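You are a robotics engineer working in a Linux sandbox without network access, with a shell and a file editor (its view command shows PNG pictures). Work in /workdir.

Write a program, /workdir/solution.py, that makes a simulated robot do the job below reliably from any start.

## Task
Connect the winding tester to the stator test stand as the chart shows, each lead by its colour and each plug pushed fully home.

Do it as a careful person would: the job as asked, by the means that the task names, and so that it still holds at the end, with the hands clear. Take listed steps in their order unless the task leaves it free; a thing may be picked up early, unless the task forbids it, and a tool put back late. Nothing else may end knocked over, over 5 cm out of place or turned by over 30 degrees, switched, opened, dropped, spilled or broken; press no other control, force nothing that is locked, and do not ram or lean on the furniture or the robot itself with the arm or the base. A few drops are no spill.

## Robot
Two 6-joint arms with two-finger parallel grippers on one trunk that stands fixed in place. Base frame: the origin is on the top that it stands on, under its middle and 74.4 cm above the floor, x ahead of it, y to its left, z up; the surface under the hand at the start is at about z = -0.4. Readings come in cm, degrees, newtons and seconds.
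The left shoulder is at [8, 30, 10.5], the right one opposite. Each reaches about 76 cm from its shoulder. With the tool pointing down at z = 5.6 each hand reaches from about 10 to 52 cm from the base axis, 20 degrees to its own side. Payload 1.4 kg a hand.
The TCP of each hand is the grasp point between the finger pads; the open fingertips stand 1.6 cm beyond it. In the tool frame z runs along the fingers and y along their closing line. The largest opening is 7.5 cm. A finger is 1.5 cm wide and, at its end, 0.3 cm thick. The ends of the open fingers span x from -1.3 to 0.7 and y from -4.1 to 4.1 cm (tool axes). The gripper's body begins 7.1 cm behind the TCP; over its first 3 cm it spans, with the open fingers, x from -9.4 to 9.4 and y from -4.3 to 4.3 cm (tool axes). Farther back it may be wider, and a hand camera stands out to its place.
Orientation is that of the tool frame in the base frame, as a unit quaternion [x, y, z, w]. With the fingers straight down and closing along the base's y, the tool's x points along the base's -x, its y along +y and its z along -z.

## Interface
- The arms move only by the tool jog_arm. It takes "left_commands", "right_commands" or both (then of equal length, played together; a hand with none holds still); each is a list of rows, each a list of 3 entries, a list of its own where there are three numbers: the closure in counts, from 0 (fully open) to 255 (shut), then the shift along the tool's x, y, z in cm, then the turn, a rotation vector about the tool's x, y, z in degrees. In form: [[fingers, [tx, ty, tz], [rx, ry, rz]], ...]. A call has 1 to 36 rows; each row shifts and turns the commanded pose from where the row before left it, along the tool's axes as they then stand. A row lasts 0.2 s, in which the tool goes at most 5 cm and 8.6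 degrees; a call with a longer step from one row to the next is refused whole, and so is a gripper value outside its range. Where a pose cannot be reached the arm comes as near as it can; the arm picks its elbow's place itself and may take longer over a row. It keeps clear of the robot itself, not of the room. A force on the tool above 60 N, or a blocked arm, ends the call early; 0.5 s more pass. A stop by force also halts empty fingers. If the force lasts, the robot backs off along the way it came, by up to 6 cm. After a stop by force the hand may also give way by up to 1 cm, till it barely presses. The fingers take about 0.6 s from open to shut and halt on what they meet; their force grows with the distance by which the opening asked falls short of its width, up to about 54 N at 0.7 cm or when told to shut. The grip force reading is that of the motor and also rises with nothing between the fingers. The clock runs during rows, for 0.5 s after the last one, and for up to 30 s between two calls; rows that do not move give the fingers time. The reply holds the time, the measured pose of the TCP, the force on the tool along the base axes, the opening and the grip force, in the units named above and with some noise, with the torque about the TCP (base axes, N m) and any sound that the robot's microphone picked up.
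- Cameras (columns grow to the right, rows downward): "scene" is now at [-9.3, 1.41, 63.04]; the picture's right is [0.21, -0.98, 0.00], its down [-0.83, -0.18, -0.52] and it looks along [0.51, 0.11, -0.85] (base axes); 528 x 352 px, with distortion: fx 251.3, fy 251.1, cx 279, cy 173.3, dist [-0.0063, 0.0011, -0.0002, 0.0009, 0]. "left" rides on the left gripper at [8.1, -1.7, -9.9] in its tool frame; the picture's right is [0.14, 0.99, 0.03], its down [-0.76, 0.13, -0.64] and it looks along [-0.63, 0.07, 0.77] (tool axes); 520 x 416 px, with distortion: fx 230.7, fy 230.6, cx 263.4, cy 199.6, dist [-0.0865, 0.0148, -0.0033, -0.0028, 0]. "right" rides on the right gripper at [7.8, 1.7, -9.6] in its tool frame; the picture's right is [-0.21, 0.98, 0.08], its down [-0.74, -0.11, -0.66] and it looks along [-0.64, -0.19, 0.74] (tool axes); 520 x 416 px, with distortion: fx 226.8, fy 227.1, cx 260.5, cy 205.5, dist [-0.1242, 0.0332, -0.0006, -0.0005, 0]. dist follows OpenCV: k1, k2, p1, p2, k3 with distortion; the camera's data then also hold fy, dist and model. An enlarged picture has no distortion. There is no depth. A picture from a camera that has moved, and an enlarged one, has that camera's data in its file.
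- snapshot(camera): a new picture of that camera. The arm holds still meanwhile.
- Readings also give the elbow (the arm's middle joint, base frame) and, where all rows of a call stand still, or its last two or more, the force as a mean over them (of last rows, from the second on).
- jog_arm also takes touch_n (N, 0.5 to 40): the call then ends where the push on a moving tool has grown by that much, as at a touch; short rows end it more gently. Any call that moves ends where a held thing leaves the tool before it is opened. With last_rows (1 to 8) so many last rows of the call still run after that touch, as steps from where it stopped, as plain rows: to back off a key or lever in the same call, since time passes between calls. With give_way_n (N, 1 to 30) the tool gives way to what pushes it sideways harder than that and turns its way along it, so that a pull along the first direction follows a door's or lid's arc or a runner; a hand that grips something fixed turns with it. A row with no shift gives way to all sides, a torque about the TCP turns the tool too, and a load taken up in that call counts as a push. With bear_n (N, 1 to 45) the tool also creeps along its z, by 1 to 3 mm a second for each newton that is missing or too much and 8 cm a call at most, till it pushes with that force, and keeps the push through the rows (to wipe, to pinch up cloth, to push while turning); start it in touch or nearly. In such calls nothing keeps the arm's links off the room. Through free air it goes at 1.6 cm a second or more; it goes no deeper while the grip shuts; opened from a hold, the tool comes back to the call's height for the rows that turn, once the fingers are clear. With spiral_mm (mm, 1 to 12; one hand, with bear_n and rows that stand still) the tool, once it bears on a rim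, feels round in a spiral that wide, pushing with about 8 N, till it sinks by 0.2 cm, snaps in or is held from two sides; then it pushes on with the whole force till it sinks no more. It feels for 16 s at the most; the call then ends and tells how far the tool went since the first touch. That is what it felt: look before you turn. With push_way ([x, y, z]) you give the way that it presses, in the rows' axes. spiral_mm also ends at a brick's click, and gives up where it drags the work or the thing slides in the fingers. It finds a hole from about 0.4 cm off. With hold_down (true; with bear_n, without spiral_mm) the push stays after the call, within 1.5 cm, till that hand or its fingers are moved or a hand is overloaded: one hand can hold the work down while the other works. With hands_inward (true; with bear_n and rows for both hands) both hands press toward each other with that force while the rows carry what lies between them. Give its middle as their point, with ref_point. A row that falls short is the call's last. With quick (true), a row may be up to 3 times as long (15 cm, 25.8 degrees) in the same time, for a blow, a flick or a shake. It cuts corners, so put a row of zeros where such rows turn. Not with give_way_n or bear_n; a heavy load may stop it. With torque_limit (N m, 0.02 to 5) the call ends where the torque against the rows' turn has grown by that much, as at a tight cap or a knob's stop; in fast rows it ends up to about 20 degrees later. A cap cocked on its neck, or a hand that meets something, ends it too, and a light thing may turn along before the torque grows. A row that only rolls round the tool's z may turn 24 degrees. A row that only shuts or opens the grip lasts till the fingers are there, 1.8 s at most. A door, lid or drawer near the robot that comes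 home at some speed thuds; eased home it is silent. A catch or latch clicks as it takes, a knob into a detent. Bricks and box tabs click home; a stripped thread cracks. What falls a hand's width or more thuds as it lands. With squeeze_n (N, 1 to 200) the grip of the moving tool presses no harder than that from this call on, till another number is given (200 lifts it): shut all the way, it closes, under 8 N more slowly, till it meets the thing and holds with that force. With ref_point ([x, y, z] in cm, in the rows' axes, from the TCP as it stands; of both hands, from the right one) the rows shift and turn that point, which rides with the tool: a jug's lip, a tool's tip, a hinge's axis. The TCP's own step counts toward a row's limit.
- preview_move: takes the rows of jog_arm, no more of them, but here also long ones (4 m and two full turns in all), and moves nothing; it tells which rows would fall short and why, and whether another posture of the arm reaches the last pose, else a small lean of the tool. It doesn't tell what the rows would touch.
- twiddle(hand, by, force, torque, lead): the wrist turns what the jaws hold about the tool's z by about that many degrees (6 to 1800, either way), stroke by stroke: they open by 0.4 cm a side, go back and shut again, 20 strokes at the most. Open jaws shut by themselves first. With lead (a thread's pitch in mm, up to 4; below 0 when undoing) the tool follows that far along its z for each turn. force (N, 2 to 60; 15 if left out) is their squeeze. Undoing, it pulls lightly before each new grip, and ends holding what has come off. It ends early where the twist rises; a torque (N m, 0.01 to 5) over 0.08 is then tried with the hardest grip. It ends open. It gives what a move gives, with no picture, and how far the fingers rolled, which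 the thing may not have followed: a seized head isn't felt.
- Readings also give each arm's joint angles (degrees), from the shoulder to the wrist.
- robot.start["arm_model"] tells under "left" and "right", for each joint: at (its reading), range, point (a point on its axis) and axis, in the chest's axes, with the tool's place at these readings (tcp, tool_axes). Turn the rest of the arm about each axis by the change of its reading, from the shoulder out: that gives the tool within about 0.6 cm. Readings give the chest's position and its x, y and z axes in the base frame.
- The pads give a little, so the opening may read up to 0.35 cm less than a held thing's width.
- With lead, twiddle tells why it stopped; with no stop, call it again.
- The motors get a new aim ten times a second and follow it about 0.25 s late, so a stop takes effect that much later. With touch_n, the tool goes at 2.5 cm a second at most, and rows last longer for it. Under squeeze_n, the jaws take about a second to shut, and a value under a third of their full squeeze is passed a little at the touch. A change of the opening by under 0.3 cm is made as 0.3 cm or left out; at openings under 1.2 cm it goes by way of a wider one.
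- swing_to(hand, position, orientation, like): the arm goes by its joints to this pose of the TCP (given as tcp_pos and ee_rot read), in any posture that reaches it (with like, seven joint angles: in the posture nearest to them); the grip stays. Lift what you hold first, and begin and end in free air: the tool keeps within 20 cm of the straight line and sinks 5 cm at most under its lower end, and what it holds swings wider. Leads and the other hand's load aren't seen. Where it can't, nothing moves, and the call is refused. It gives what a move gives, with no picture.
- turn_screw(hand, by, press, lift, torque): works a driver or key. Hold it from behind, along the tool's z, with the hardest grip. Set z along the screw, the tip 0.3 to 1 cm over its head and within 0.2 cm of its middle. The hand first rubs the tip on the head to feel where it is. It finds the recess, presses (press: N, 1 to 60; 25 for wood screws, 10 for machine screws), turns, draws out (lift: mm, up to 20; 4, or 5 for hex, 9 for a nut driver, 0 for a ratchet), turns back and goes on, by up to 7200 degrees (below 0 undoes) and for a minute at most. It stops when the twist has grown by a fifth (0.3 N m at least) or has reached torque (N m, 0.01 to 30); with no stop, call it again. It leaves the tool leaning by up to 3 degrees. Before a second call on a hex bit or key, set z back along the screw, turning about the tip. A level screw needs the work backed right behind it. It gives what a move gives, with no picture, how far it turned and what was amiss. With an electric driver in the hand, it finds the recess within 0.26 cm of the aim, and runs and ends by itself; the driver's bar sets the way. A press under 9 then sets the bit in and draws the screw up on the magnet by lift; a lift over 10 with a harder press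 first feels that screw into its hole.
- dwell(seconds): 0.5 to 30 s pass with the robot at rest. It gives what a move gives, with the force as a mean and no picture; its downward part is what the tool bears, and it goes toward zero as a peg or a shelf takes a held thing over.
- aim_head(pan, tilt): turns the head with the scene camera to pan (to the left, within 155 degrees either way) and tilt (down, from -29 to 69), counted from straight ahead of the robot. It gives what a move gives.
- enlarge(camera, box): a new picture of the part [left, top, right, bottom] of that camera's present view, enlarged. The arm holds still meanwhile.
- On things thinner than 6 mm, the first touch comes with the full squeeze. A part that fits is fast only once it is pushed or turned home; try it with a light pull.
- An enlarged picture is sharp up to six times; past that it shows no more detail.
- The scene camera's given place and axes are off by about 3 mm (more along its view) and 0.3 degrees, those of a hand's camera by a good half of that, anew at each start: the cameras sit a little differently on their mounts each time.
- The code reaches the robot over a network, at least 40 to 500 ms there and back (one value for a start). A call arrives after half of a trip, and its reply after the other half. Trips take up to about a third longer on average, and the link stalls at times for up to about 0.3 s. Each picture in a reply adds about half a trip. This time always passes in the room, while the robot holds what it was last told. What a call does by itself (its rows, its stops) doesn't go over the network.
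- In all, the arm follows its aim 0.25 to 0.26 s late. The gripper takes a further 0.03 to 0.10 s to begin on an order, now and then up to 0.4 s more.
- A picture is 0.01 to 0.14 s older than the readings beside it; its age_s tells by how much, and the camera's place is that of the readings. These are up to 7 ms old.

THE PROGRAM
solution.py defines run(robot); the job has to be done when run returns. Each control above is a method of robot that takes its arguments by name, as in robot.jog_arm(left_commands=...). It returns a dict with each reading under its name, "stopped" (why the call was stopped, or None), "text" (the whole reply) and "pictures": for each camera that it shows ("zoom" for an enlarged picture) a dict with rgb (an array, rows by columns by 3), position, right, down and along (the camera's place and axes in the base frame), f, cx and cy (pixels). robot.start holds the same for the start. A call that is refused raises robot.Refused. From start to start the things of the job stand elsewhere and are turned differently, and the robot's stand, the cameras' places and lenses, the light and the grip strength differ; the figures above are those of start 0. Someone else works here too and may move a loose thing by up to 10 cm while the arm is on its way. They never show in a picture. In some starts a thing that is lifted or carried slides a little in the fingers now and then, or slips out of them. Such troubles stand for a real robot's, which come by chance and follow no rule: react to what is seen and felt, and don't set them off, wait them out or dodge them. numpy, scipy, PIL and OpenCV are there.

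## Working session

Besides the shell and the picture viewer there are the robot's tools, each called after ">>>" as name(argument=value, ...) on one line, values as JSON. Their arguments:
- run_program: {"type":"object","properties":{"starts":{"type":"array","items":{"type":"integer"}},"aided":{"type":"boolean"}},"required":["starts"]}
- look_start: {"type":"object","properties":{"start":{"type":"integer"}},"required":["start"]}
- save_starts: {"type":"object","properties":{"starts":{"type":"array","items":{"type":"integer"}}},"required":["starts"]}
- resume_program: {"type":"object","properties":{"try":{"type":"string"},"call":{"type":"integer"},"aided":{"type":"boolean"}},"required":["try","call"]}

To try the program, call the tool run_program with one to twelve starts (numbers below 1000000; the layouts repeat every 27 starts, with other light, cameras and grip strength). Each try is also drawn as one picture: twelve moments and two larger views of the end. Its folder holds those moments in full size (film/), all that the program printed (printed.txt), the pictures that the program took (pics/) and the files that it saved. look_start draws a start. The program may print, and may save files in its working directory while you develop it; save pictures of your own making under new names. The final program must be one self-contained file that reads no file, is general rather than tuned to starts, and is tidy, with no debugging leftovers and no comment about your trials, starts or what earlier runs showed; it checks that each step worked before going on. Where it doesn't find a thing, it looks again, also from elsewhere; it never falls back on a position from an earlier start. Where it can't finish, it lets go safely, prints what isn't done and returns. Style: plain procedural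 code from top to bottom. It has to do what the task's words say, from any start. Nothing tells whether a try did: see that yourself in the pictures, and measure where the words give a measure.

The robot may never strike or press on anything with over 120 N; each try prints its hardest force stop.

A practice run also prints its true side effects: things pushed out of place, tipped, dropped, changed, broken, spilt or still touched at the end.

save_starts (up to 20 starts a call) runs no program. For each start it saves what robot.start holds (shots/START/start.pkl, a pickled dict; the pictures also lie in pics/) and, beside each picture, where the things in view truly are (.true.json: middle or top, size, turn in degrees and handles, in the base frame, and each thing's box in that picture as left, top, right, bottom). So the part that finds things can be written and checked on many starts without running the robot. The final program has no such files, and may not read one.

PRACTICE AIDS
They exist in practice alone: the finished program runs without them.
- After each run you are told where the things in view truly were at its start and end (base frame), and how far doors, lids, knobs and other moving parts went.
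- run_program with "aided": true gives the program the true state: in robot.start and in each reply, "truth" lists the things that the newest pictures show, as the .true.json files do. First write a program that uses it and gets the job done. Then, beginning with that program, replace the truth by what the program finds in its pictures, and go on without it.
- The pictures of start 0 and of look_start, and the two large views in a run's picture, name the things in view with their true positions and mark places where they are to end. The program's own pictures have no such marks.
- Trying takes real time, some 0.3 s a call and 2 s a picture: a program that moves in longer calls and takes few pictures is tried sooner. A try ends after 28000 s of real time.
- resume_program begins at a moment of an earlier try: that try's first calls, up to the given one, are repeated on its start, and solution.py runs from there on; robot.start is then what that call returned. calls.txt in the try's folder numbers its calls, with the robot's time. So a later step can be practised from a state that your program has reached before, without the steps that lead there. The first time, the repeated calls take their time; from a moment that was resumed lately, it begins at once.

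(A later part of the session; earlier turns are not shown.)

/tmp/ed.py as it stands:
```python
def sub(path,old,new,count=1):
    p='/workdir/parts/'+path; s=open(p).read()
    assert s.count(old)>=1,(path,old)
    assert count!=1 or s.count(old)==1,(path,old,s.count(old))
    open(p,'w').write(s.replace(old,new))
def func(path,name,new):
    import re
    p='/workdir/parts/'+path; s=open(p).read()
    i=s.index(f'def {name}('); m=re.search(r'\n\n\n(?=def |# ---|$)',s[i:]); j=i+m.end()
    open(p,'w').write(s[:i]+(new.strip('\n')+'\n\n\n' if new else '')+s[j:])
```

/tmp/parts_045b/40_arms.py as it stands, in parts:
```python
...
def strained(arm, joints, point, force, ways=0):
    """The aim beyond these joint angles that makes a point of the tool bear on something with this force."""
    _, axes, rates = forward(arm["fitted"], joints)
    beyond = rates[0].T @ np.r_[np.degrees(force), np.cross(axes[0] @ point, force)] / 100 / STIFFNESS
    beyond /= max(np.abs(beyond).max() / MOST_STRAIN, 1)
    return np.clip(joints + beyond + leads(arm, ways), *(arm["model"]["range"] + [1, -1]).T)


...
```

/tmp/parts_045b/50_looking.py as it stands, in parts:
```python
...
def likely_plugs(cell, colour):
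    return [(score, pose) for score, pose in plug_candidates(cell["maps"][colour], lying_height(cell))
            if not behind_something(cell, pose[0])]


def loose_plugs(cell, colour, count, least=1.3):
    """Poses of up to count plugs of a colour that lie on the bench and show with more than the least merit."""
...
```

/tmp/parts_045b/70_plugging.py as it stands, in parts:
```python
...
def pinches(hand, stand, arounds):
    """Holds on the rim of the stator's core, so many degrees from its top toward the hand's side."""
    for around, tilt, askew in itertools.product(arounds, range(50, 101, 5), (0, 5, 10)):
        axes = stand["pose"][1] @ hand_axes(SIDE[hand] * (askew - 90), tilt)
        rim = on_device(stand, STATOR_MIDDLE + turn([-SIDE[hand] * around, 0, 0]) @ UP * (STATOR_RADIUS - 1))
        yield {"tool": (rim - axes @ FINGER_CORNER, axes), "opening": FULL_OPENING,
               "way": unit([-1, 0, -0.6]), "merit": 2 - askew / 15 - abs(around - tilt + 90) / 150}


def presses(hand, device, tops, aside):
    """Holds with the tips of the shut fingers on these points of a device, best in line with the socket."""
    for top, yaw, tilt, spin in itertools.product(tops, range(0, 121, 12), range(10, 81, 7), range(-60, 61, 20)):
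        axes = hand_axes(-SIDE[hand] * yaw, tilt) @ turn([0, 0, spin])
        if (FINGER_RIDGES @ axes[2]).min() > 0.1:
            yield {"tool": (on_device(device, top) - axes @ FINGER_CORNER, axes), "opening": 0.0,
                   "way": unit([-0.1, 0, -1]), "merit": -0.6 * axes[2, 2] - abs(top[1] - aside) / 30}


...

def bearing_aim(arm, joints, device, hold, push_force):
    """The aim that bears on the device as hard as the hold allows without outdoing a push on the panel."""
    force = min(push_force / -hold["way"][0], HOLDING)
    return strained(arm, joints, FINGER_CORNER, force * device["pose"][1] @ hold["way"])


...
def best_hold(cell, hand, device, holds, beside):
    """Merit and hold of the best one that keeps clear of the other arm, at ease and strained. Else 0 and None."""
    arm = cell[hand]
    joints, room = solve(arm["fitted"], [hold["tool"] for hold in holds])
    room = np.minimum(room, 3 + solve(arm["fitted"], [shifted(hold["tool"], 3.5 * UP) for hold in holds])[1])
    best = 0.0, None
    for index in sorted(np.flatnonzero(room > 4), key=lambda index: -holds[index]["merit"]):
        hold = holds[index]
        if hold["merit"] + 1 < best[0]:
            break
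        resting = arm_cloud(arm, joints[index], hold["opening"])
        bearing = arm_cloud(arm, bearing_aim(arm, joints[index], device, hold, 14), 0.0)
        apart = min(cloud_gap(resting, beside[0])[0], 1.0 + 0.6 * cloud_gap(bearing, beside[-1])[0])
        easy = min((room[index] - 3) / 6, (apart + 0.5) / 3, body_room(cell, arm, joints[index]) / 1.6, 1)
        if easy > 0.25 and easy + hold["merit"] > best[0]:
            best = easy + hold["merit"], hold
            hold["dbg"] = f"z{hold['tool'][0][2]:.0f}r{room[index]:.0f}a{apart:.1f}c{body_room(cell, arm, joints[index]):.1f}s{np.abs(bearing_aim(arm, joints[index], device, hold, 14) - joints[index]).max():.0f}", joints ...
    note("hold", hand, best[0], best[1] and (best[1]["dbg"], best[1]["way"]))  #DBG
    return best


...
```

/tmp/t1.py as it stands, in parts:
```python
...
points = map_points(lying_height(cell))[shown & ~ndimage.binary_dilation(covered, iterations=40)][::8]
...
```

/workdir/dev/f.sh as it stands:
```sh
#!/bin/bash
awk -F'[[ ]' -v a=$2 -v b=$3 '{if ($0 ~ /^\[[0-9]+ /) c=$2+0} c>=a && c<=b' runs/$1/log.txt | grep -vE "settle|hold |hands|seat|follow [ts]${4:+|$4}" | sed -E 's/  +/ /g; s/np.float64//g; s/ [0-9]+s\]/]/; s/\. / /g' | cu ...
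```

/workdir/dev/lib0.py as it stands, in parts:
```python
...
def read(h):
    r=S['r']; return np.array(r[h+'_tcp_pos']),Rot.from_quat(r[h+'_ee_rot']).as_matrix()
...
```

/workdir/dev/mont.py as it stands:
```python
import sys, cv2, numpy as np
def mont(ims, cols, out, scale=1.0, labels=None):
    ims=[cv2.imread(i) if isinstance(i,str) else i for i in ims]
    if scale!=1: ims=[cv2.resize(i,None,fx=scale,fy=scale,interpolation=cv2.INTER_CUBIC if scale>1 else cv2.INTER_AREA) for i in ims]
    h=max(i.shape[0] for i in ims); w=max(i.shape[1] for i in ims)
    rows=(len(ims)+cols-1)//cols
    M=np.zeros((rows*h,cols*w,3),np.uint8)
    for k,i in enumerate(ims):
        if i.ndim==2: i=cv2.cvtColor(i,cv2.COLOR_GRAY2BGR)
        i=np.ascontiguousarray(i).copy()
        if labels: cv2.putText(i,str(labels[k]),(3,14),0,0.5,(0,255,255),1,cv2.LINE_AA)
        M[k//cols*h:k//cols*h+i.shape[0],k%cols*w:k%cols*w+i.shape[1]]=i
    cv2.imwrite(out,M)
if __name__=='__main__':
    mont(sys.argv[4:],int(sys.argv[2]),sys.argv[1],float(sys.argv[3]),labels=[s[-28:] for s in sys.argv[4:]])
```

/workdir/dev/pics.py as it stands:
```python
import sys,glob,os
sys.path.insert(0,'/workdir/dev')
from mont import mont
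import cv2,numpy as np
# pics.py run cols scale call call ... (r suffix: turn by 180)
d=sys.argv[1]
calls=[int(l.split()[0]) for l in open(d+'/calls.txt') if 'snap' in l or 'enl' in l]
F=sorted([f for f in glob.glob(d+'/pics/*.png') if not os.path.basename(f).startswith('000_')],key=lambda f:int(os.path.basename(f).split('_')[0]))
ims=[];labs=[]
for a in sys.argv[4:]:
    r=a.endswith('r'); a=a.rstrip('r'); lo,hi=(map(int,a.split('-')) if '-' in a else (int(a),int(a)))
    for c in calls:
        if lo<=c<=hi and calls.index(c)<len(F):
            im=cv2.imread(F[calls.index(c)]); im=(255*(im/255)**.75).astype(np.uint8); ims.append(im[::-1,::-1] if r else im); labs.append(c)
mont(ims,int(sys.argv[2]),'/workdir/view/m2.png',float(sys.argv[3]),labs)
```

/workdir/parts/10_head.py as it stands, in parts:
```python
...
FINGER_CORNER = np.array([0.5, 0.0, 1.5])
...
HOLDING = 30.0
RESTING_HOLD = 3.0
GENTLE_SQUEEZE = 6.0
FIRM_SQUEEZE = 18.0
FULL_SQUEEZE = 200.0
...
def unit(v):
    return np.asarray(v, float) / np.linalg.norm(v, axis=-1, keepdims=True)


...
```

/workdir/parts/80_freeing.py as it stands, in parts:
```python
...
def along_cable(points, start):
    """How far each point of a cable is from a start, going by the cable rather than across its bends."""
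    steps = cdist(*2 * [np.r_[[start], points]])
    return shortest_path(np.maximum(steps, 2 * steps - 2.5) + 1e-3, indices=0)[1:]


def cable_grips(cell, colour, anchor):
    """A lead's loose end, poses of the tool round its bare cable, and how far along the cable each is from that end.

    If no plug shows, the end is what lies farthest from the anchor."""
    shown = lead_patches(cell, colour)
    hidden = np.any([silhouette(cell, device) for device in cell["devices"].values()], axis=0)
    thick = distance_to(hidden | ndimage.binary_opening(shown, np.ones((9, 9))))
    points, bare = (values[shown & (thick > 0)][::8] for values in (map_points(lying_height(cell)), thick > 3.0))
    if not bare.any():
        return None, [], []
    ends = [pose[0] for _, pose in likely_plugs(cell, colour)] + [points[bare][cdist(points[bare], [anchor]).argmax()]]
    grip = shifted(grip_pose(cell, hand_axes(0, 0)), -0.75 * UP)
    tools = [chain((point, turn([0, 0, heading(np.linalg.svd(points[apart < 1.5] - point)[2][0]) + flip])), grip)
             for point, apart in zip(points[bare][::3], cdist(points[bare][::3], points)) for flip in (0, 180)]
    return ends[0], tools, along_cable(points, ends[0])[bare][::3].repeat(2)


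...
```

View /workdir/view/m3.png

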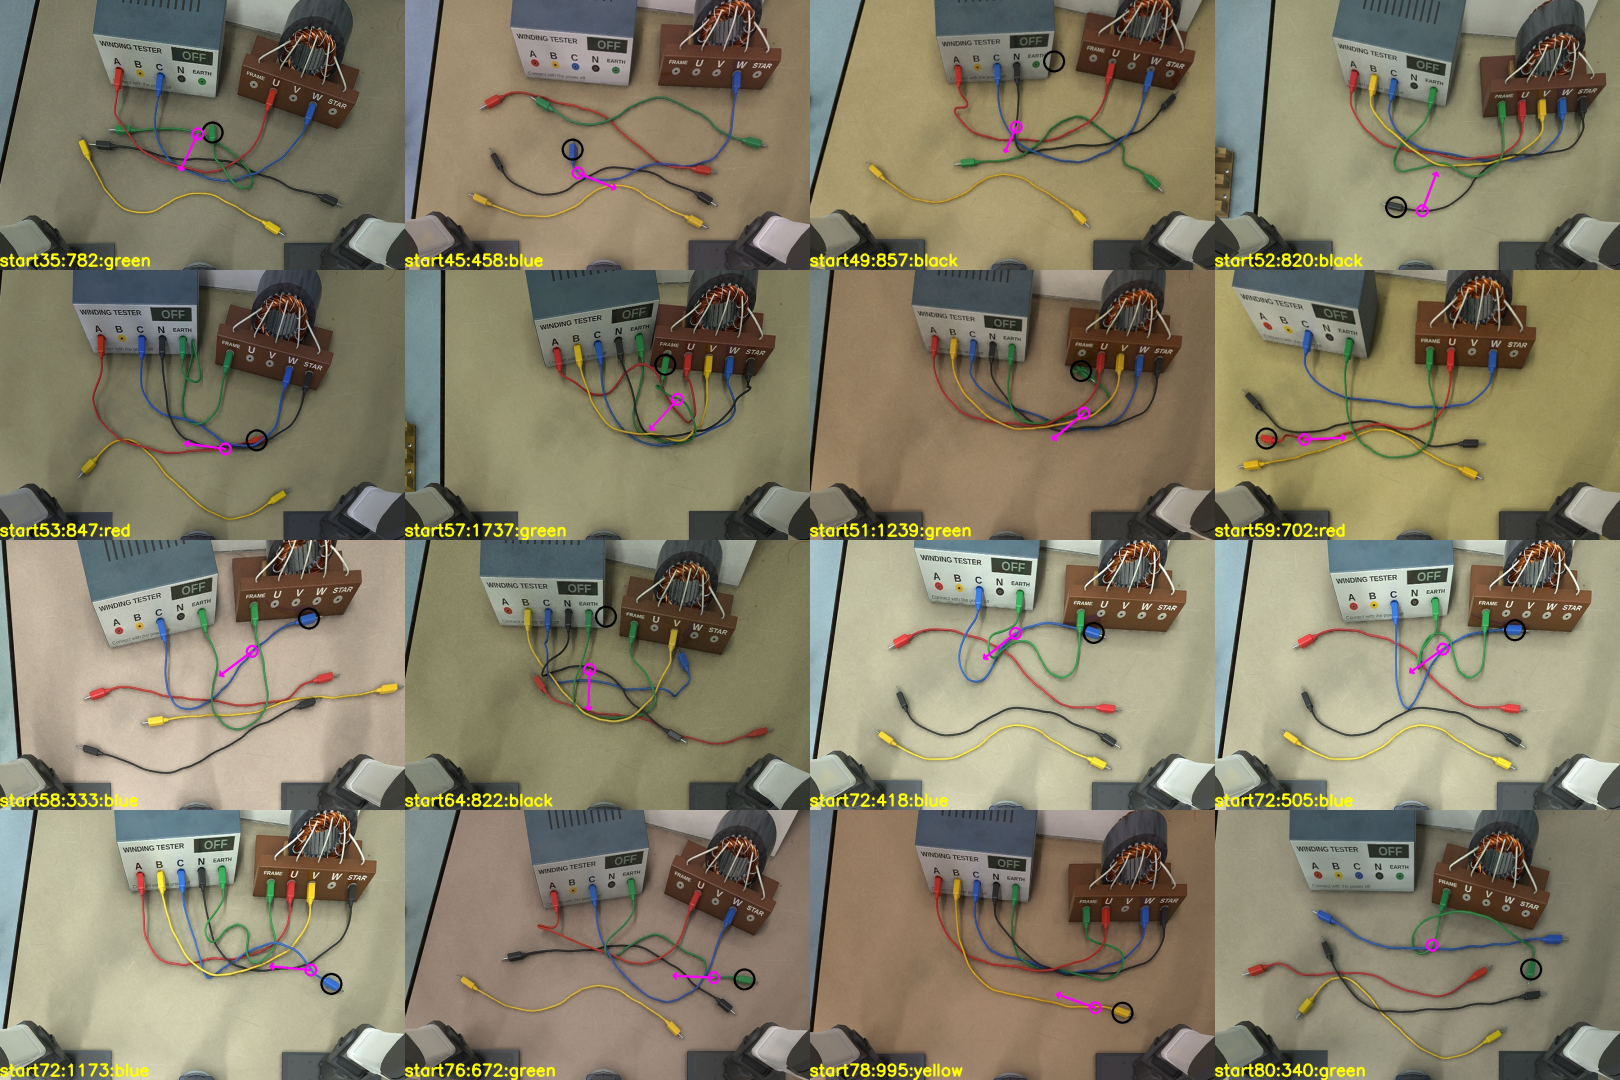

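```bash
cd /workdir && python3 - <<'E'
exec(open('/workdir/dev/ed.py').read())
sub('80_freeing.py','''    ends = [pose[0] for _, pose in likely_plugs(cell, colour)] + [points[bare][cdist(points[bare], [anchor]).argmax()]]
''','''    plugs = loose_plugs(cell, colour, 1)
    end = plugs[0][0] if plugs else points[bare][cdist(points[bare], [anchor]).argmax()]
''')
sub('80_freeing.py','return ends[0], tools, along_cable(points, ends[0])','return end, tools, along_cable(points, end)')
E
dev/f.sh 045_start79 691 960 'drive|travel|ready|bear' | cut -c1-150 | head -110; python3 dev/fits.py 6 260 045_start79:691-730 045_start79:884-925
```

```text
[691] == PLUG black stand right right fwd
[693] sight black 2.00 0 0 off [ 0.24 -0.25 0.05] [-16.92 -0.83 0.48] 0.75
[693] sight black 2.00 30 0 off [ 0.12 -0.11 0.2 ] [-4.12 -1.49 0.69] 0.61
[693] sight black 2.00 -30 0 off [ 0.13 -0.12 0.19] [-3.64 -1.52 0.75] 0.60
[693] sight black 2.00 0 15.00 off [ 0.19 -0.16 0.11] [-3.83 -0.76 0.63] 0.80
[693] sight black 2.00 0 -15.00 off [-0.06 0.06 0.48] [13.9 0.71 -0.58] 0.51
[693] sight black 2.00 0 15.00 off [ 0.67 -0.32 -0.42] [-15.22 13.48 -1.51] 0.82
[695] sight black 0.80 0 0 off [ 0.2 0.02 -0.08] [-16.5 -0.77 -0.28] 0.74
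[695] sight black 0.80 30 0 off [ 0.2 0.06 -0.1 ] [-7.59 0.36 -0.41] 0.80
[699] sight black 0.50 0 0 off [-0.02 0.14 0 ] [-6.6 0.65 -0.35] 0.76
[699] rel [-0.14 -0.06 0.39] 0.79 [-0.6, 1.2, -1.2]
[703] spot [ 26 -30 0.07] -60.00 0.56 1.00
[714] pivot 0.48 26.88 pad [-0.22 -0.01 -0.14] grip 4.70 1.34
[716] parted 1.59 1.56 1.20
[717] rel [-0.14 -0 0.26] 40.88 [-0.7, -2.3, 0.4]
[718] held black [-0 0.04 0.25] 0.53 [ 0.31 -0.2 -0.33]
[718] pitch -5.20 0.64 0.69
[718] sits True 0.31 -0.33 0.12
[730] held black [ 1.53 -0.01 -0.28] 0.65 [-1.22 -0.14 -0.06]
[730] pitch 4.60 15.91 23.72
[730] sits True -1.14 0.04 4.72
[737] pinch [-0.02 -0.16 0.67]
[739] !! P0
[743] line [0.18 0.16 0.09]
[745] line [ 0.11 0.09 -0.01]
[746] FED black stand right [-0.85 -0 0.1 ]
[750] PUSH black stand 5 [-0.1 0.07 -0.7 ] [ 0.09 -0.11 -0.08] [-1.1 0.6 -0.2] first [-0.08 0.03 -0.26]
[753] miss slipped 5
[755] line [ 0.1 -0.03 0.26]
[757] line [ 0.02 0.08 -0.1 ]
[758] FED black stand right [-0.85 -0 0.1 ]
[762] PUSH black stand 5 [-0.13 0.07 -0.96] [ 0.09 -0.12 -0.12] [-1.4 0.6 -0.1] first [-0.11 -0.02 -0.51]
[765] miss slipped 5
[767] line [-0.13 0.05 -0.02]
[768] FED black stand right [-0.85 -0.1 0.05]
[772] PUSH black stand 5 [-0.13 -0.11 -1.2 ] [ 0.05 -0.11 -0.04] [-0.8 0.4 -0.2] first [-0.15 -0.15 -0.64]
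[775] miss slipped 5
[777] line [-0.05 -0.03 -0.16]
[779] line [ 0.05 0.06 -0 ]
[780] FED black stand right [-0.85 -0 0.24]
[784] PUSH black stand 5 [-0.15 0.01 -0.85] [ 0.11 -0.05 0.12] [-1 0.5 -0.5] first [-0.14 0.02 -0.3 ]
[787] miss slipped 5
[789] line [0.15 0.03 0.06]
[790] FED black stand right [-0.85 -0 -0.03]
[794] PUSH black stand 5 [-0.16 -0.08 -1.07] [ 0.07 -0.11 -0.08] [-1.1 0.1 -0.2] first [-0.18 -0.04 -0.49]
[797] miss slipped 5
[799] line [-0.04 -0 0.08]
[800] FED black stand right [-0.85 0.1 0.1 ]
[804] PUSH black stand 5 [-0.18 -0.04 -0.91] [ 0.1 -0.07 0.02] [-1.2 0.2 -0.2] first [-0.17 0.01 -0.5 ]
[807] miss slipped 5
[809] line [-0.08 -0.06 0.03]
[810] FED black stand right [-0.85 -0 0.4 ]
[814] PUSH black stand 5 [-0.21 -0.21 -0.77] [ 0.06 -0.04 0.02] [-1.3 -0.1 -0.4] first [-0.22 -0.06 -0.17]
[817] miss slipped 5
[819] line [-0.06 -0.17 -0.07]
[821] line [ 0.1 0.08 -0.03]
[822] FED black stand right [-0.85 -0 -0.17]
[826] PUSH black stand 5 [-0.22 -0.18 -1.12] [ 0.09 -0.08 0 ] [-1.1 0 -0.3] first [-0.2 0 -0.68]
[829] miss slipped 5
[831] line [-0.14 -0.06 -0.05]
[832] FED black stand right [-0.85 -0 0.55]
[836] PUSH black stand 5 [-0.21 -0.01 -0.55] [ 0.07 -0.12 -0.06] [-1.2 0.3 -0.1] first [-0.2 0 -0.02]
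[839] miss slipped 5
[841] line [0.01 0.1 0.07]
[842] FED black stand right [-0.85 -0 0.7 ]
[846] PUSH black stand 5 [-0.25 -0.14 -0.34] [ 0.1 -0.08 0.02] [-1.2 -0.1 -0.2] first [-0.22 -0.03 0.09]
[849] miss slipped 5
[856] spot [ 26 -30 0.07] -75.00 0.50 1.00
[856] !! laid
[871] SETBACK black
[880] #### ROUND 12 {'tester': {'green': 'home', 'blue': 'home', 'red': 'home', 'yellow': 'home'}, 'stand': {'green': 'home', 'blue': 'home', 'red': '
[881] candidate black [ 25.3 -30.79 0.13] -93.17 1.28 0.90
[882] candidate black [15.88 14.87 0.13] 132.39 1.25 0.94
[882] grip 0.13 right [[ 0 28 0 0.3]]
[883] grip 1.80 right [[ 0 14 0 0.3]]
[884] == PLUG black stand right right fwd
[886] sight black 2.00 0 0 off [ 0.16 -0.07 -0.03] [-5.21 -0.99 1.44] 0.85
[888] sight black 0.80 0 0 off [ 0.12 0.06 -0.06] [-2.29 -2.11 -0.08] 0.86
[891] sight black 0.50 0 0 off [ 0.09 -0.01 -0.03] [-4.35 -1.03 -0.34] 0.77
[891] rel [-0.08 -0.25 0.32] 13.19 [3.9, 1.7, 0.8]
[895] spot [ 26 -32 0.01] -75.00 0.41 1.00
[904] pivot 13.02 20.05 pad [-0.29 -0.07 -0.1 ] grip 5.50 1.34
[906] parted 1.59 1.55 0.30
[907] rel [-0.08 0 0.28] 40.70 [-0.2, -0.4, -0.1]
[908] held black [ 0.51 -0.03 -0.06] 0.56 [-0.14 -0.13 0.01]
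[908] pitch 1.40 11.19 12.95
[908] sits True -0.11 0.01 1.70
[921] held black [-0.02 -0 0 ] 0.69 [-0.09 -0.15 0.01]
[921] pitch -0.00 13.13 12.95
[921] sits True -0.09 0.01 1.70
[928] pinch [0.07 0.22 0.58]
[930] !! P0
[934] line [0.08 0.03 0.06]
[935] FED black stand right [-0.85 -0 0.1 ]
[939] PUSH black stand 5 [1.36 0.03 0.12] [ 0 -0.12 -0.23] [-1.7 -1.8 0.7] first [0.37 0.03 0.02]
[940] SAYS heard: snap
[941] PUSH black stand 5 [1.67 0.02 0.04] [-0.01 0 0.07] [-1.3 -0.7 0.5] first [0.37 0.03 0.02]
[941] SNAP black stand 5x2
[948] PLUGGED black stand True
[960] #### ROUND 13 {'tester': {'green': 'home', 'blue': 'home', 'red': 'home', 'yellow': 'home'}, 'stand': {'green': 'home', 'blue': 'home', 'red': '
```

View /workdir/view/m1.png

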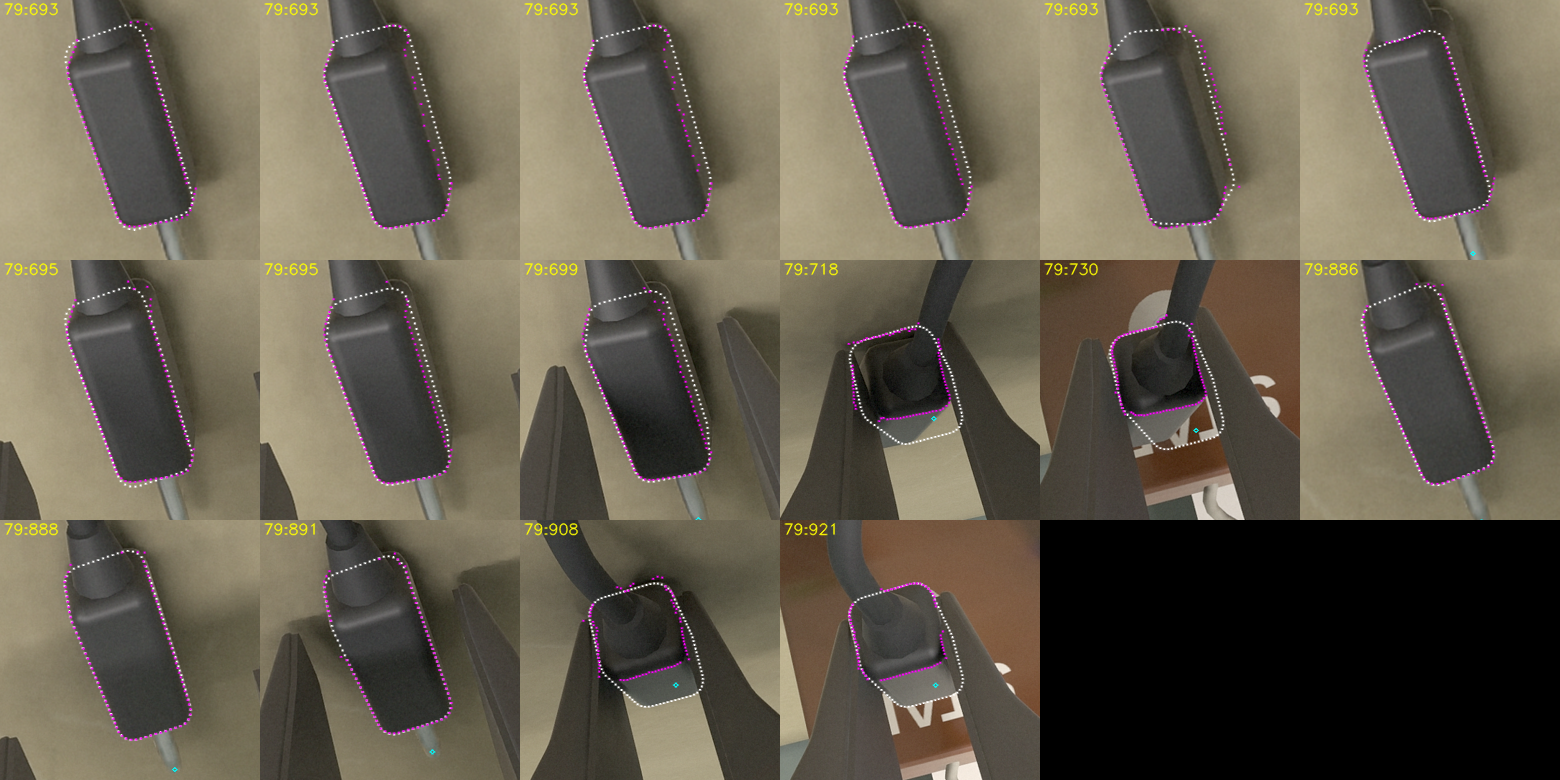

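```bash
cd /workdir && dev/f.sh 045_start80 492 525 'travel|ready' | cut -c1-170; grep -E "^\[50[3-8] .*hold" runs/045_start80/log.txt; grep -E "follow tester" runs/045_start76/log.txt | cut -c1-70
```

```text
[492] drive r 4 q [ 48 33 82 45 113 45.] lead [-0.47 1.09 0.74 -0.65 -0.81 -0.44] tcp [40.06, 2.02, 4.62] F [-1.5, 1.5, 2.2] w 1.26
[494] drive r 8 q [ 47 33 81 45 113 45.] lead [-0.36 1.05 -0.84 0.62 -0.6 -0.59] tcp [40.62, 2.21, 4.59] F [-5.3, -5.2, -0.5] w 1.26
[495] line [-0.14 -0.19 0.02]
[496] drive r 7 q [ 47 34 81 45 112 44.] lead [-0.4 1.3 -1.22 0.83 -0.71 -0.51] tcp [40.69, 2.25, 4.55] F [-5.1, -5.2, -1.3] w 1.26
[497] line [-0.03 -0.07 -0.04]
[498] drive r 7 q [ 46 35 77 46 111 43.] lead [-0.65 1.38 -1.21 0.52 -0.35 -0.35] tcp [41.66, 2.36, 4.6] F [-5.9, -5.5, -1.1] w 1.26
[498] FED green tester right [-0.85 -0 0.1 ]
[500] drive r 33 q [ 46 36 77 44 114 43.] lead [-1.14 -1.18 0.43 -3.87 1.35 0.2 ] tcp [42.74, 2.41, 4.51] F [2.2, 8.0, 2.0] w 1.26
[501] PUSH green tester 5 [1.06 0.02 0.13] [ 0.12 -0.05 -0.08] [-0.9 -1.8 -0.7] first [0.06 0.01 0.1 ]
[502] drive r 27 q [ 45 38 74 43 112 42.] lead [-0.99 -0.02 1.98 0.35 0.47 0.82] tcp [44.29, 2.92, 4.41] F [3.4, 8.3, 5.3] w 1.26
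[503] PUSH green tester 5 [ 1.18 -0.01 0.15] [1.44 0.56 0.89] [ 0.6 -2.4 -0.9] first [0.06 0.01 0.1 ]
[503] !! slid 5 1.40
[504] drive r 2 q [ 45 38 74 42 112 42.] lead [-0.1 0.08 0.03 0.11 0.09 0 ] tcp [44.24, 3.0, 4.46] F [0.0, 0.7, 2.1] w 1.26
[504] !! stuck 5
[506] drive l 18 q [10 39 55 45 55 3.] lead [ 0.09 -0.2 1.75 -2.77 -0.69 0.88] tcp [57.31, 11.47, 16.29] F [-8.2, 1.4, -2.8] w 0.00
[507] drive l 9 q [ 9 38 65 37 54 3.] lead [-0.11 -2.29 2.91 -2.24 -0.32 0.89] tcp [57.45, 11.93, 12.78] F [9.4, -1.0, 2.7] w 0.00
[507] pinch [ 0.15 0.14 -0.24]
[508] drive l 4 q [ 9 38 65 37 54 3.] lead [-0.11 -2.29 2.91 -2.24 -0.32 0.89] tcp [57.45, 11.93, 12.78] F [9.2, -1.1, 2.7] w 0.00
[509] drive l 22 q [ 9 39 66 41 54 3.] lead [ 0.36 9.26 8.42 13.54 14.07 -3.64] tcp [55.35, 11.9, 10.76] F [5.4, -1.5, 28.0] w 0.00
[509] bear 3.00 [-2.15 0.08 -2.14] [5.4, -1.5, 28.0]
[509] !! p0
[512] drive r 26 q [ 44 41 69 45 112 41.] lead [-1.38 -0.36 0.89 -1.8 0.67 -0.18] tcp [45.34, 3.4, 4.5] F [1.8, 7.8, 3.9] w 1.26
[513] PUSH green tester 5 [ 1.15 -0.02 0.21] [1.13 0.39 0.23] [ 0.1 -2.2 -1 ] first [ 1.17 -0 0.16]
[514] SAYS heard: snap
[514] drive r 26 q [ 43 44 65 45 111 39.] lead [-1.38 -0.38 0.92 -1.47 2.25 0.7 ] tcp [47.13, 4.0, 4.44] F [4.1, 9.3, 3.4] w 1.26
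[515] PUSH green tester 7 [ 1.14 -0.04 0.18] [1.81 0.64 1.13] [ 0.9 -2.8 -1.3] first [ 1.17 -0 0.16]
[515] SNAP green tester 7x2
[515] !! slid 7 2.70
[516] drive r 2 q [ 43 44 65 45 111 39.] lead [-0.99 -0.26 0.68 -1.05 1.71 0.5 ] tcp [47.11, 4.02, 4.44] F [2.8, 5.9, 3.7] w 1.26
[517] drive r 2 q [ 43 44 65 45 111 39.] lead [-0.65 -0.17 0.42 -0.64 1.04 0.3 ] tcp [47.07, 4.04, 4.42] F [0.9, 3.6, 2.5] w 1.26
[518] drive r 2 q [ 43 44 65 45 111 39.] lead [-0.06 0.02 0.04 0.05 0.08 0.1 ] tcp [47.03, 4.07, 4.42] F [3.1, 2.3, 3.0] w 1.26
[519] drive l 18 q [ 9 38 65 44 52 4.] lead [ 0.25 0.98 1.61 -0.51 1.09 -0.2 ] tcp [54.42, 11.86, 12.31] F [-5.1, 0.6, 0.8] w 0.00
[520] drive l 4 q [ 9 38 65 44 52 4.] lead [ 0.25 0.98 1.61 -0.51 1.09 -0.2 ] tcp [54.42, 11.86, 12.31] F [-5.4, 0.2, 2.1] w 0.00
[521] drive l 6 q [ 9 39 54 53 52 4.] lead [ 0.15 0.45 1.33 0.02 0.03 -0.01] tcp [54.68, 11.84, 16.11] F [-5.6, -0.1, -2.1] w 0.00
[522] drive l 14 q [-31 -28 98 71 92 -1.] lead [-0.48 -0.92 1.66 0.8 0.16 -0.52] tcp [24.84, 42.08, 26.23] F [1.0, 0.7, 1.7] w 0.00
[522] PLUGGED green tester True
[523] drive r 2 q [ 43 44 65 45 111 39.] lead [-0 -0 0.08 0.01 0.09 0 ] tcp [47.02, 4.08, 4.46] F [2.2, 4.2, 2.8] w 1.26
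[524] drive r 4 q [ 43 44 65 45 111 39.] lead [-0.01 -0 0.09 0.02 0.09 0.1 ] tcp [47.02, 4.08, 4.46] F [3.0, 4.6, 1.2] w 2.55
[525] drive r 7 q [ 45 39 64 52 111 41.] lead [ 0.51 -1.08 -1.5 0.84 1.02 0.9 ] tcp [44.28, 3.67, 8.15] F [0.0, -1.5, -3.7] w 2.55
[505 804s] hold left 1.05 (('z12r37a2.4c2.2s19', array([ 9., 37., 67., 35., 55.,  3.])), array([-0.1,  0. , -1. ]))
[45 63s] follow tester (0, 0) [47.23  3.84 -9.11] {'calls': 45, 'pics'
[53 63s] follow tester (0, 0) [47.23  3.84 -9.11] {'calls': 53, 'pics'
[173 259s] follow tester (0, 0) [47.23  3.84 -9.11] {'calls': 173, 'pi
[250 386s] follow tester (0, 0) [47.23  3.85 -9.12] {'calls': 250, 'pi
[292 442s] follow tester (0, 0) [47.23  3.85 -9.12] {'calls': 292, 'pi
[367 580s] follow tester (0, 0) [47.24  3.85 -9.11] {'calls': 367, 'pi
[387 610s] follow tester (0, 0) [47.24  3.85 -9.11] {'calls': 387, 'pi
[464 722s] follow tester (0, 0) [47.24  3.85 -9.11] {'calls': 464, 'pi
[507 792s] follow tester (0, 0) [43.99  2.41  7.59] {'calls': 507, 'pi
[535 835s] follow tester (0, 0) [43.99  2.41  7.59] {'calls': 535, 'pi
[625 980s] follow tester (0, 0) [44.24  2.32  8.77] {'calls': 625, 'pi
[665 1037s] follow tester (0, 0) [44.23  2.32  8.77] {'calls': 665, 'p
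[685 1068s] follow tester (0, 0) [44.23  2.32  8.77] {'calls': 685, 'p
```

```bash
cd /workdir && python3 dev/pics.py runs/045_start80 2 1.6 510 505r 511r 515r; grep -E "^\[[0-9]+ [0-9]+s\] bear 3.00" runs/04[3-5]_*/log.txt -A1 | grep -B1 "!! p" | grep bear | sed -E 's/runs\///; s/\/log.txt//' | cut -c1-100 | head -40
```

```text
044_start60:[445 643s] bear 3.00 [-0.58 -0.65 -0.7 ] [-0.8, 0.5, 13.7]
044_start60:[878 1374s] bear 3.00 [-0.49 -0.3  -0.79] [1.4, -1.0, 16.6]
044_start68:[900 1336s] bear 3.00 [-0.87 -0.47 -0.85] [2.0, -1.1, 15.4]
044_start68:[1037 1581s] bear 3.00 [-0.58 -0.25 -0.98] [-1.0, 2.1, 11.0]
044_start71:[241 370s] bear 3.00 [-0.99 -0.18 -1.28] [-0.8, -1.0, 20.5]
044_start71:[425 668s] bear 3.00 [-0.27 -0.47 -1.5 ] [0.8, -0.7, 27.3]
044_start71:[562 895s] bear 3.00 [-0.96 -0.17 -0.84] [-2.1, -0.9, 18.3]
044_start71:[634 1045s] bear 3.00 [-0.89 -0.14 -0.75] [0.0, 0.2, 19.0]
044_start71:[695 1153s] bear 3.00 [-0.5  -0.6  -1.07] [-3.1, -3.0, 18.9]
044_start71:[867 1437s] bear 3.00 [-0.61 -0.46 -1.43] [-2.6, -3.4, 21.9]
044_start78:[1195 2328s] bear 3.00 [-0.83 -0.14 -1.02] [-1.7, -0.2, 22.1]
045_start72:[299 475s] bear 3.00 [-0.75  0.02 -1.25] [0.2, -1.1, 22.4]
045_start72:[385 639s] bear 3.00 [-1.51 -0.18 -1.2 ] [1.3, -0.2, 25.4]
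045_start72:[679 1174s] bear 3.00 [-1.42  0.07 -0.8 ] [1.1, 1.2, 21.9]
045_start72:[749 1309s] bear 3.00 [-0.85  0.1  -1.36] [-2.1, 0.0, 24.2]
045_start72:[880 1531s] bear 3.00 [-1.52  0.03 -0.87] [1.6, 0.7, 22.5]
045_start76:[331 500s] bear 3.00 [-0.02 -0.29 -0.25] [0.3, -1.8, 15.5]
045_start76:[608 944s] bear 3.00 [-0.23  0.44 -1.55] [-2.2, 0.3, 26.4]
045_start78:[1107 2013s] bear 3.00 [-0.99  0.84 -1.52] [-2.0, 4.1, 23.2]
045_start80:[509 822s] bear 3.00 [-2.15  0.08 -2.14] [5.4, -1.5, 28.0]
```

View /workdir/view/m2.png

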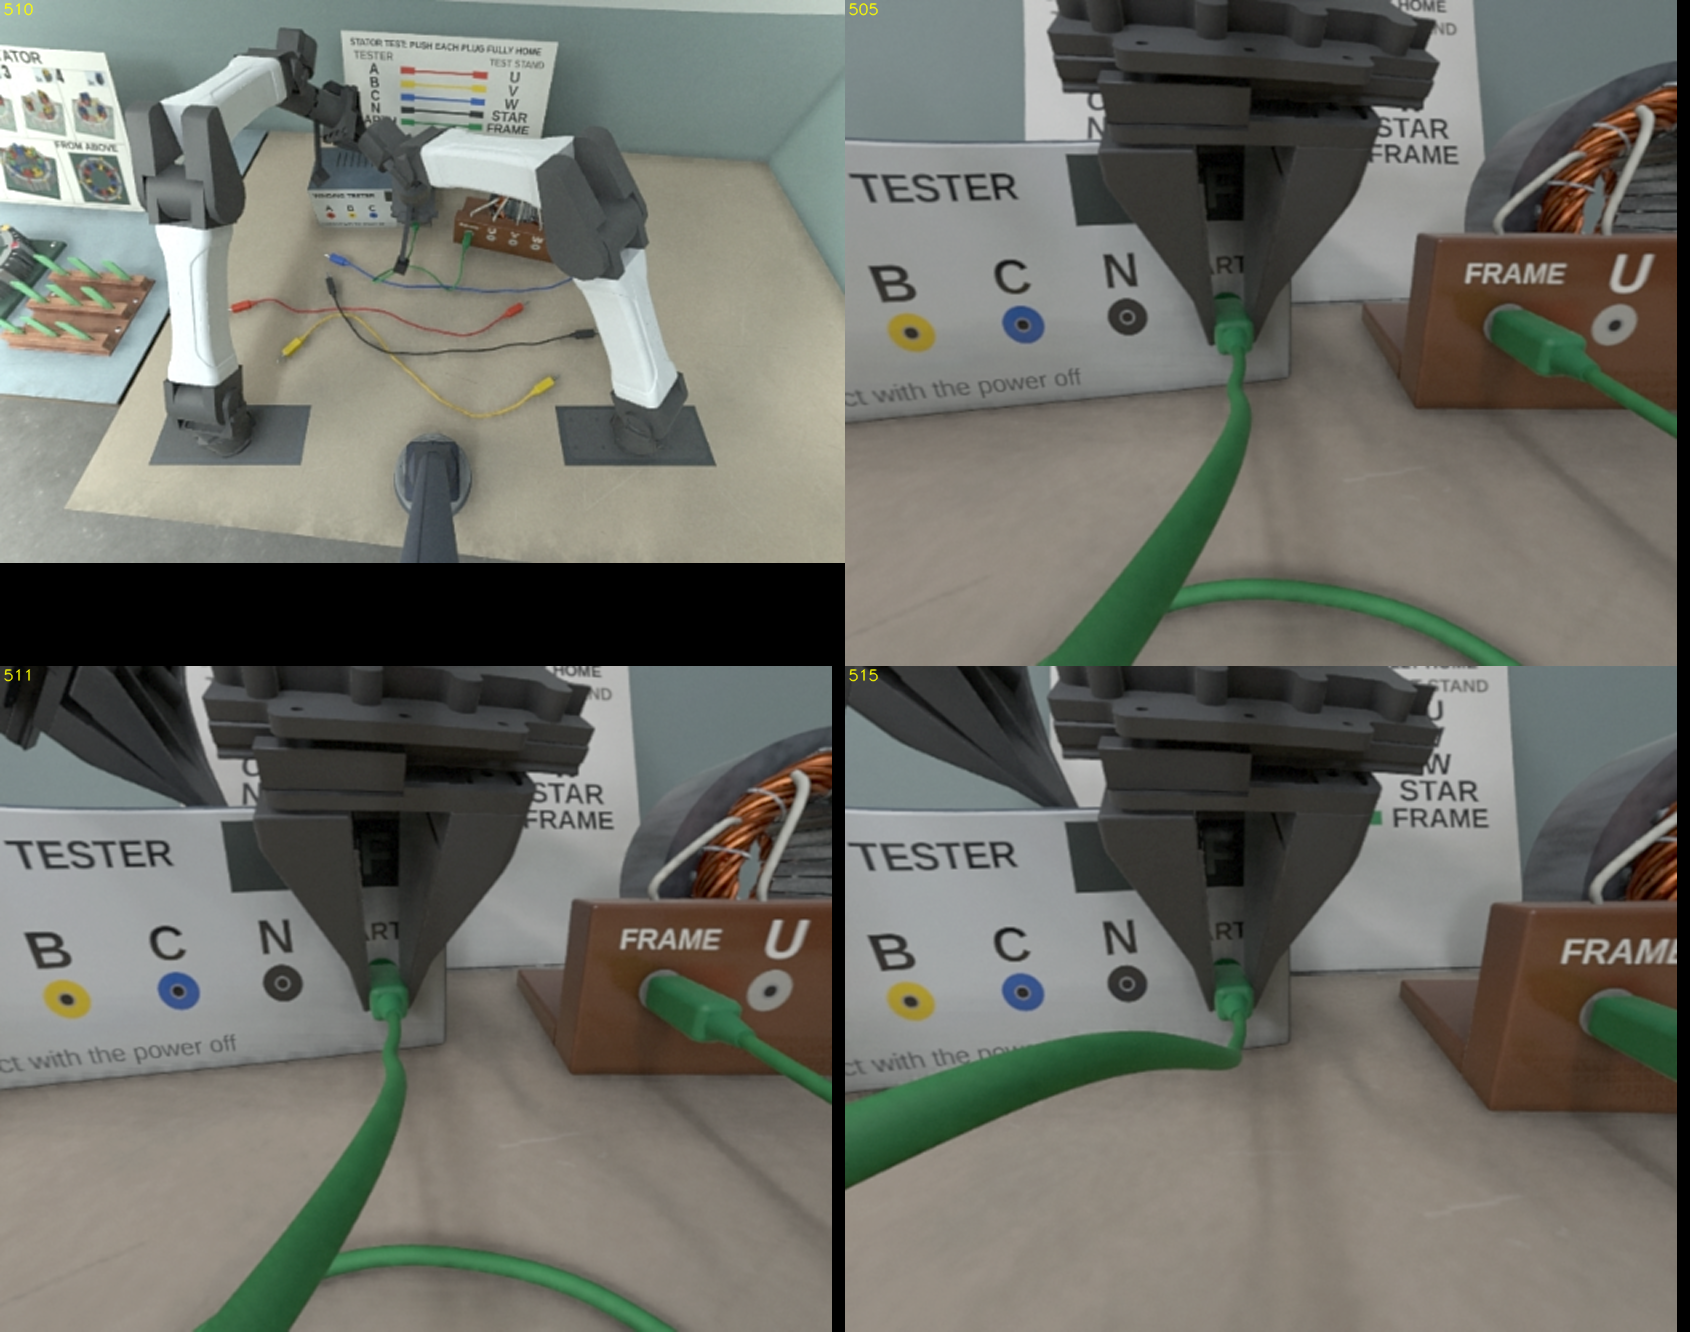

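```bash
cd /workdir; python3 - <<'E'
import glob,re,collections
for f in sorted(glob.glob('/workdir/runs/04[1-5]_*/log.txt')):
    mode=''; out=[]; cur=None
    for l in open(f):
        if '== ' in l: mode=''; cur=None
        m=re.search(r'!! ([pP])-?\d',l)
        if m: mode=m[1]; cur=None
        m=re.search(r'PUSH \w+ tester (\d+) \[(.*?)\] \[(.*?)\]',l)
        if m and mode:
            if cur is None: cur=[]; out.append(cur)
            cur.append(f"{m[1]}:{float(m[3].split()[0]):.1f}")
    if out: print(f.split('/')[-2],' | '.join(' '.join(c) for c in out))
E
```

```text
042_start49 5:0.1 5:-0.0 5:-0.0 | 5:0.1 5:0.0 | 5:0.1 5:0.0
044_start71 5:0.6 5:0.3 | 5:-0.1 5:-0.0 | 5:0.9 5:0.3 5:0.7 7:0.8 | 5:0.7 5:0.8 | 5:0.1 5:0.1 5:0.2 5:0.2 | 5:0.0 5:-0.0
044_start78 5:0.1 7:0.0 9:0.0 11:0.0 13:0.0 15:0.1 17:0.1 19:0.2 19:0.2 21:0.3 23:0.3 25:0.4 27:0.2 27:0.2 27:0.2
045_start72 5:0.1 5:0.0 5:0.1 5:0.1 | 5:-0.0 5:0.1 | 5:-0.1 5:0.1 5:0.1 | 5:0.1 5:-0.0 | 5:-0.0 5:0.3 5:0.2
045_start76 5:0.1 5:-0.0
045_start80 5:1.1 7:1.8
```

```bash
cd /workdir && cat dev/r.py; python3 - <<'E'
exec(open('/workdir/dev/ed.py').read())
sub('70_plugging.py','''               "way": unit([-1, 0, -0.6]), "merit"''','''               "pull": 26.0, "slant": 0.6, "merit"''')
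sub('70_plugging.py','''"way": unit([-0.1, 0, -1]), "merit": -0.6 * axes[2, 2] - abs(top[1] - aside) / 30}''','''"pull": TIP_PULL[device["kind"]], "slant": 10.0,
                   "merit": -0.6 * axes[2, 2] - abs(top[1] - aside) / 30}''')
func('70_plugging.py','bearing_aim','''def bearing_aim(arm, joints, device, hold, push_force):
    """The aim that bears down on the device and pulls against a push on its panel, as far as the hold allows."""
    pull = min(push_force, hold["pull"])
    return strained(arm, joints, FINGER_CORNER, device["pose"][1] @ [-pull, 0, -min(hold["slant"] * pull, HOLDING)])
''')
sub('10_head.py','RESTING_HOLD = 3.0\n','RESTING_HOLD = 3.0\nTIP_PULL = {"tester": 8.0, "stand": 3.0}\n')
E
grep -n '"way"' parts/*.py; sed -i 's/, best\[1\]\["way"\]))  #DBG/, best[1]["pull"]))  #DBG/' parts/70_plugging.py; python3 dev/lint.py; python3 dev/build.py dev/r.py 'MAXR[0]=2' 'FROM[0]="045_start80/cell_440"'
```

```text
import pickle
FROM=['']
def run(robot):
    cell=pickle.load(open('/workdir/runs/'+FROM[0]+'.pkl','rb')); cell['robot']=robot
    connect_leads(cell)
parts/70_plugging.py:166:    note("hold", hand, best[0], best[1] and (best[1]["dbg"], best[1]["way"]))  #DBG
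unused ['run'] dups []
long []
['dev/r.py', 'MAXR[0]=2', 'FROM[0]="045_start80/cell_440"'] 2364 lines
```

>>> resume_program(try="045_start80", call=440)

```text
start 80: the program ran to its end; ended at 886 s after 122 calls; force stops 0; side effects: none; picture: runs/046_start80/film.png
truly, at the start (base frame, cm): red test lead middle [25.5, 9.5, 0.2]; red plug middle [27.4, 34.6, 0.6], turned -154.0 degrees; red plug middle [27.1, -14.6, 0.6], turned 64.0 degrees; yellow test lead middle [16.8, 4.1, 0.2]; yellow plug middle [19.2, 23.7, 0.6], turned 40.0 degrees; yellow plug middle [13.3, -17.8, 0.6], turned -152.0 degrees; blue test lead middle [37.0, -6.0, 0.3]; blue plug middle [39.6, 19.9, 0.6], turned -7.0 degrees; blue plug middle [34.2, -31.9, 0.6], turned -39.0 degrees; black test lead middle [20.9, -0.9, 0.3]; black plug middle [32.2, 18.7, 0.6], turned -164.0 degrees; black plug middle [22.2, -26.3, 0.6], turned 82.0 degrees; green test lead middle [38.0, 1.4, 0.2]; green plug middle [42.5, 26.9, 0.6], turned -137.0 degrees; green plug middle [32.6, -23.9, 0.6], turned -73.0 degrees; stator test stand middle [45.8, -16.7, 7.0], turned -105.0 degrees
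truly, at the end (base frame, cm): red test lead middle [25.6, 9.6, 0.2]; red plug middle [27.3, 34.7, 0.6], turned -145.0 degrees; red plug middle [27.0, -14.8, 0.6], turned 55.0 degrees; yellow test lead middle [16.8, 4.1, 0.2]; yellow plug middle [19.3, 23.7, 0.6], turned 33.0 degrees; yellow plug middle [13.2, -17.9, 0.6], turned -153.0 degrees; blue test lead middle [32.0, -5.7, 0.3]; blue plug middle [37.9, 18.5, 0.6], turned -32.0 degrees; blue plug middle [35.0, -31.3, 0.6], turned 3.0 degrees; black test lead middle [21.0, -0.9, 0.3]; black plug middle [32.2, 19.1, 0.7], turned -159.0 degrees; black plug middle [22.2, -26.3, 0.6], turned 63.0 degrees; green test lead middle [32.2, 2.2, 5.3]; green plug middle [43.9, 2.9, 3.8], turned 89.0 degrees; green plug middle [40.7, -6.5, 3.8], turned 77.0 degrees; phase separator middle [26.2, 56.1, 4.6], turned -96.0 degrees
```

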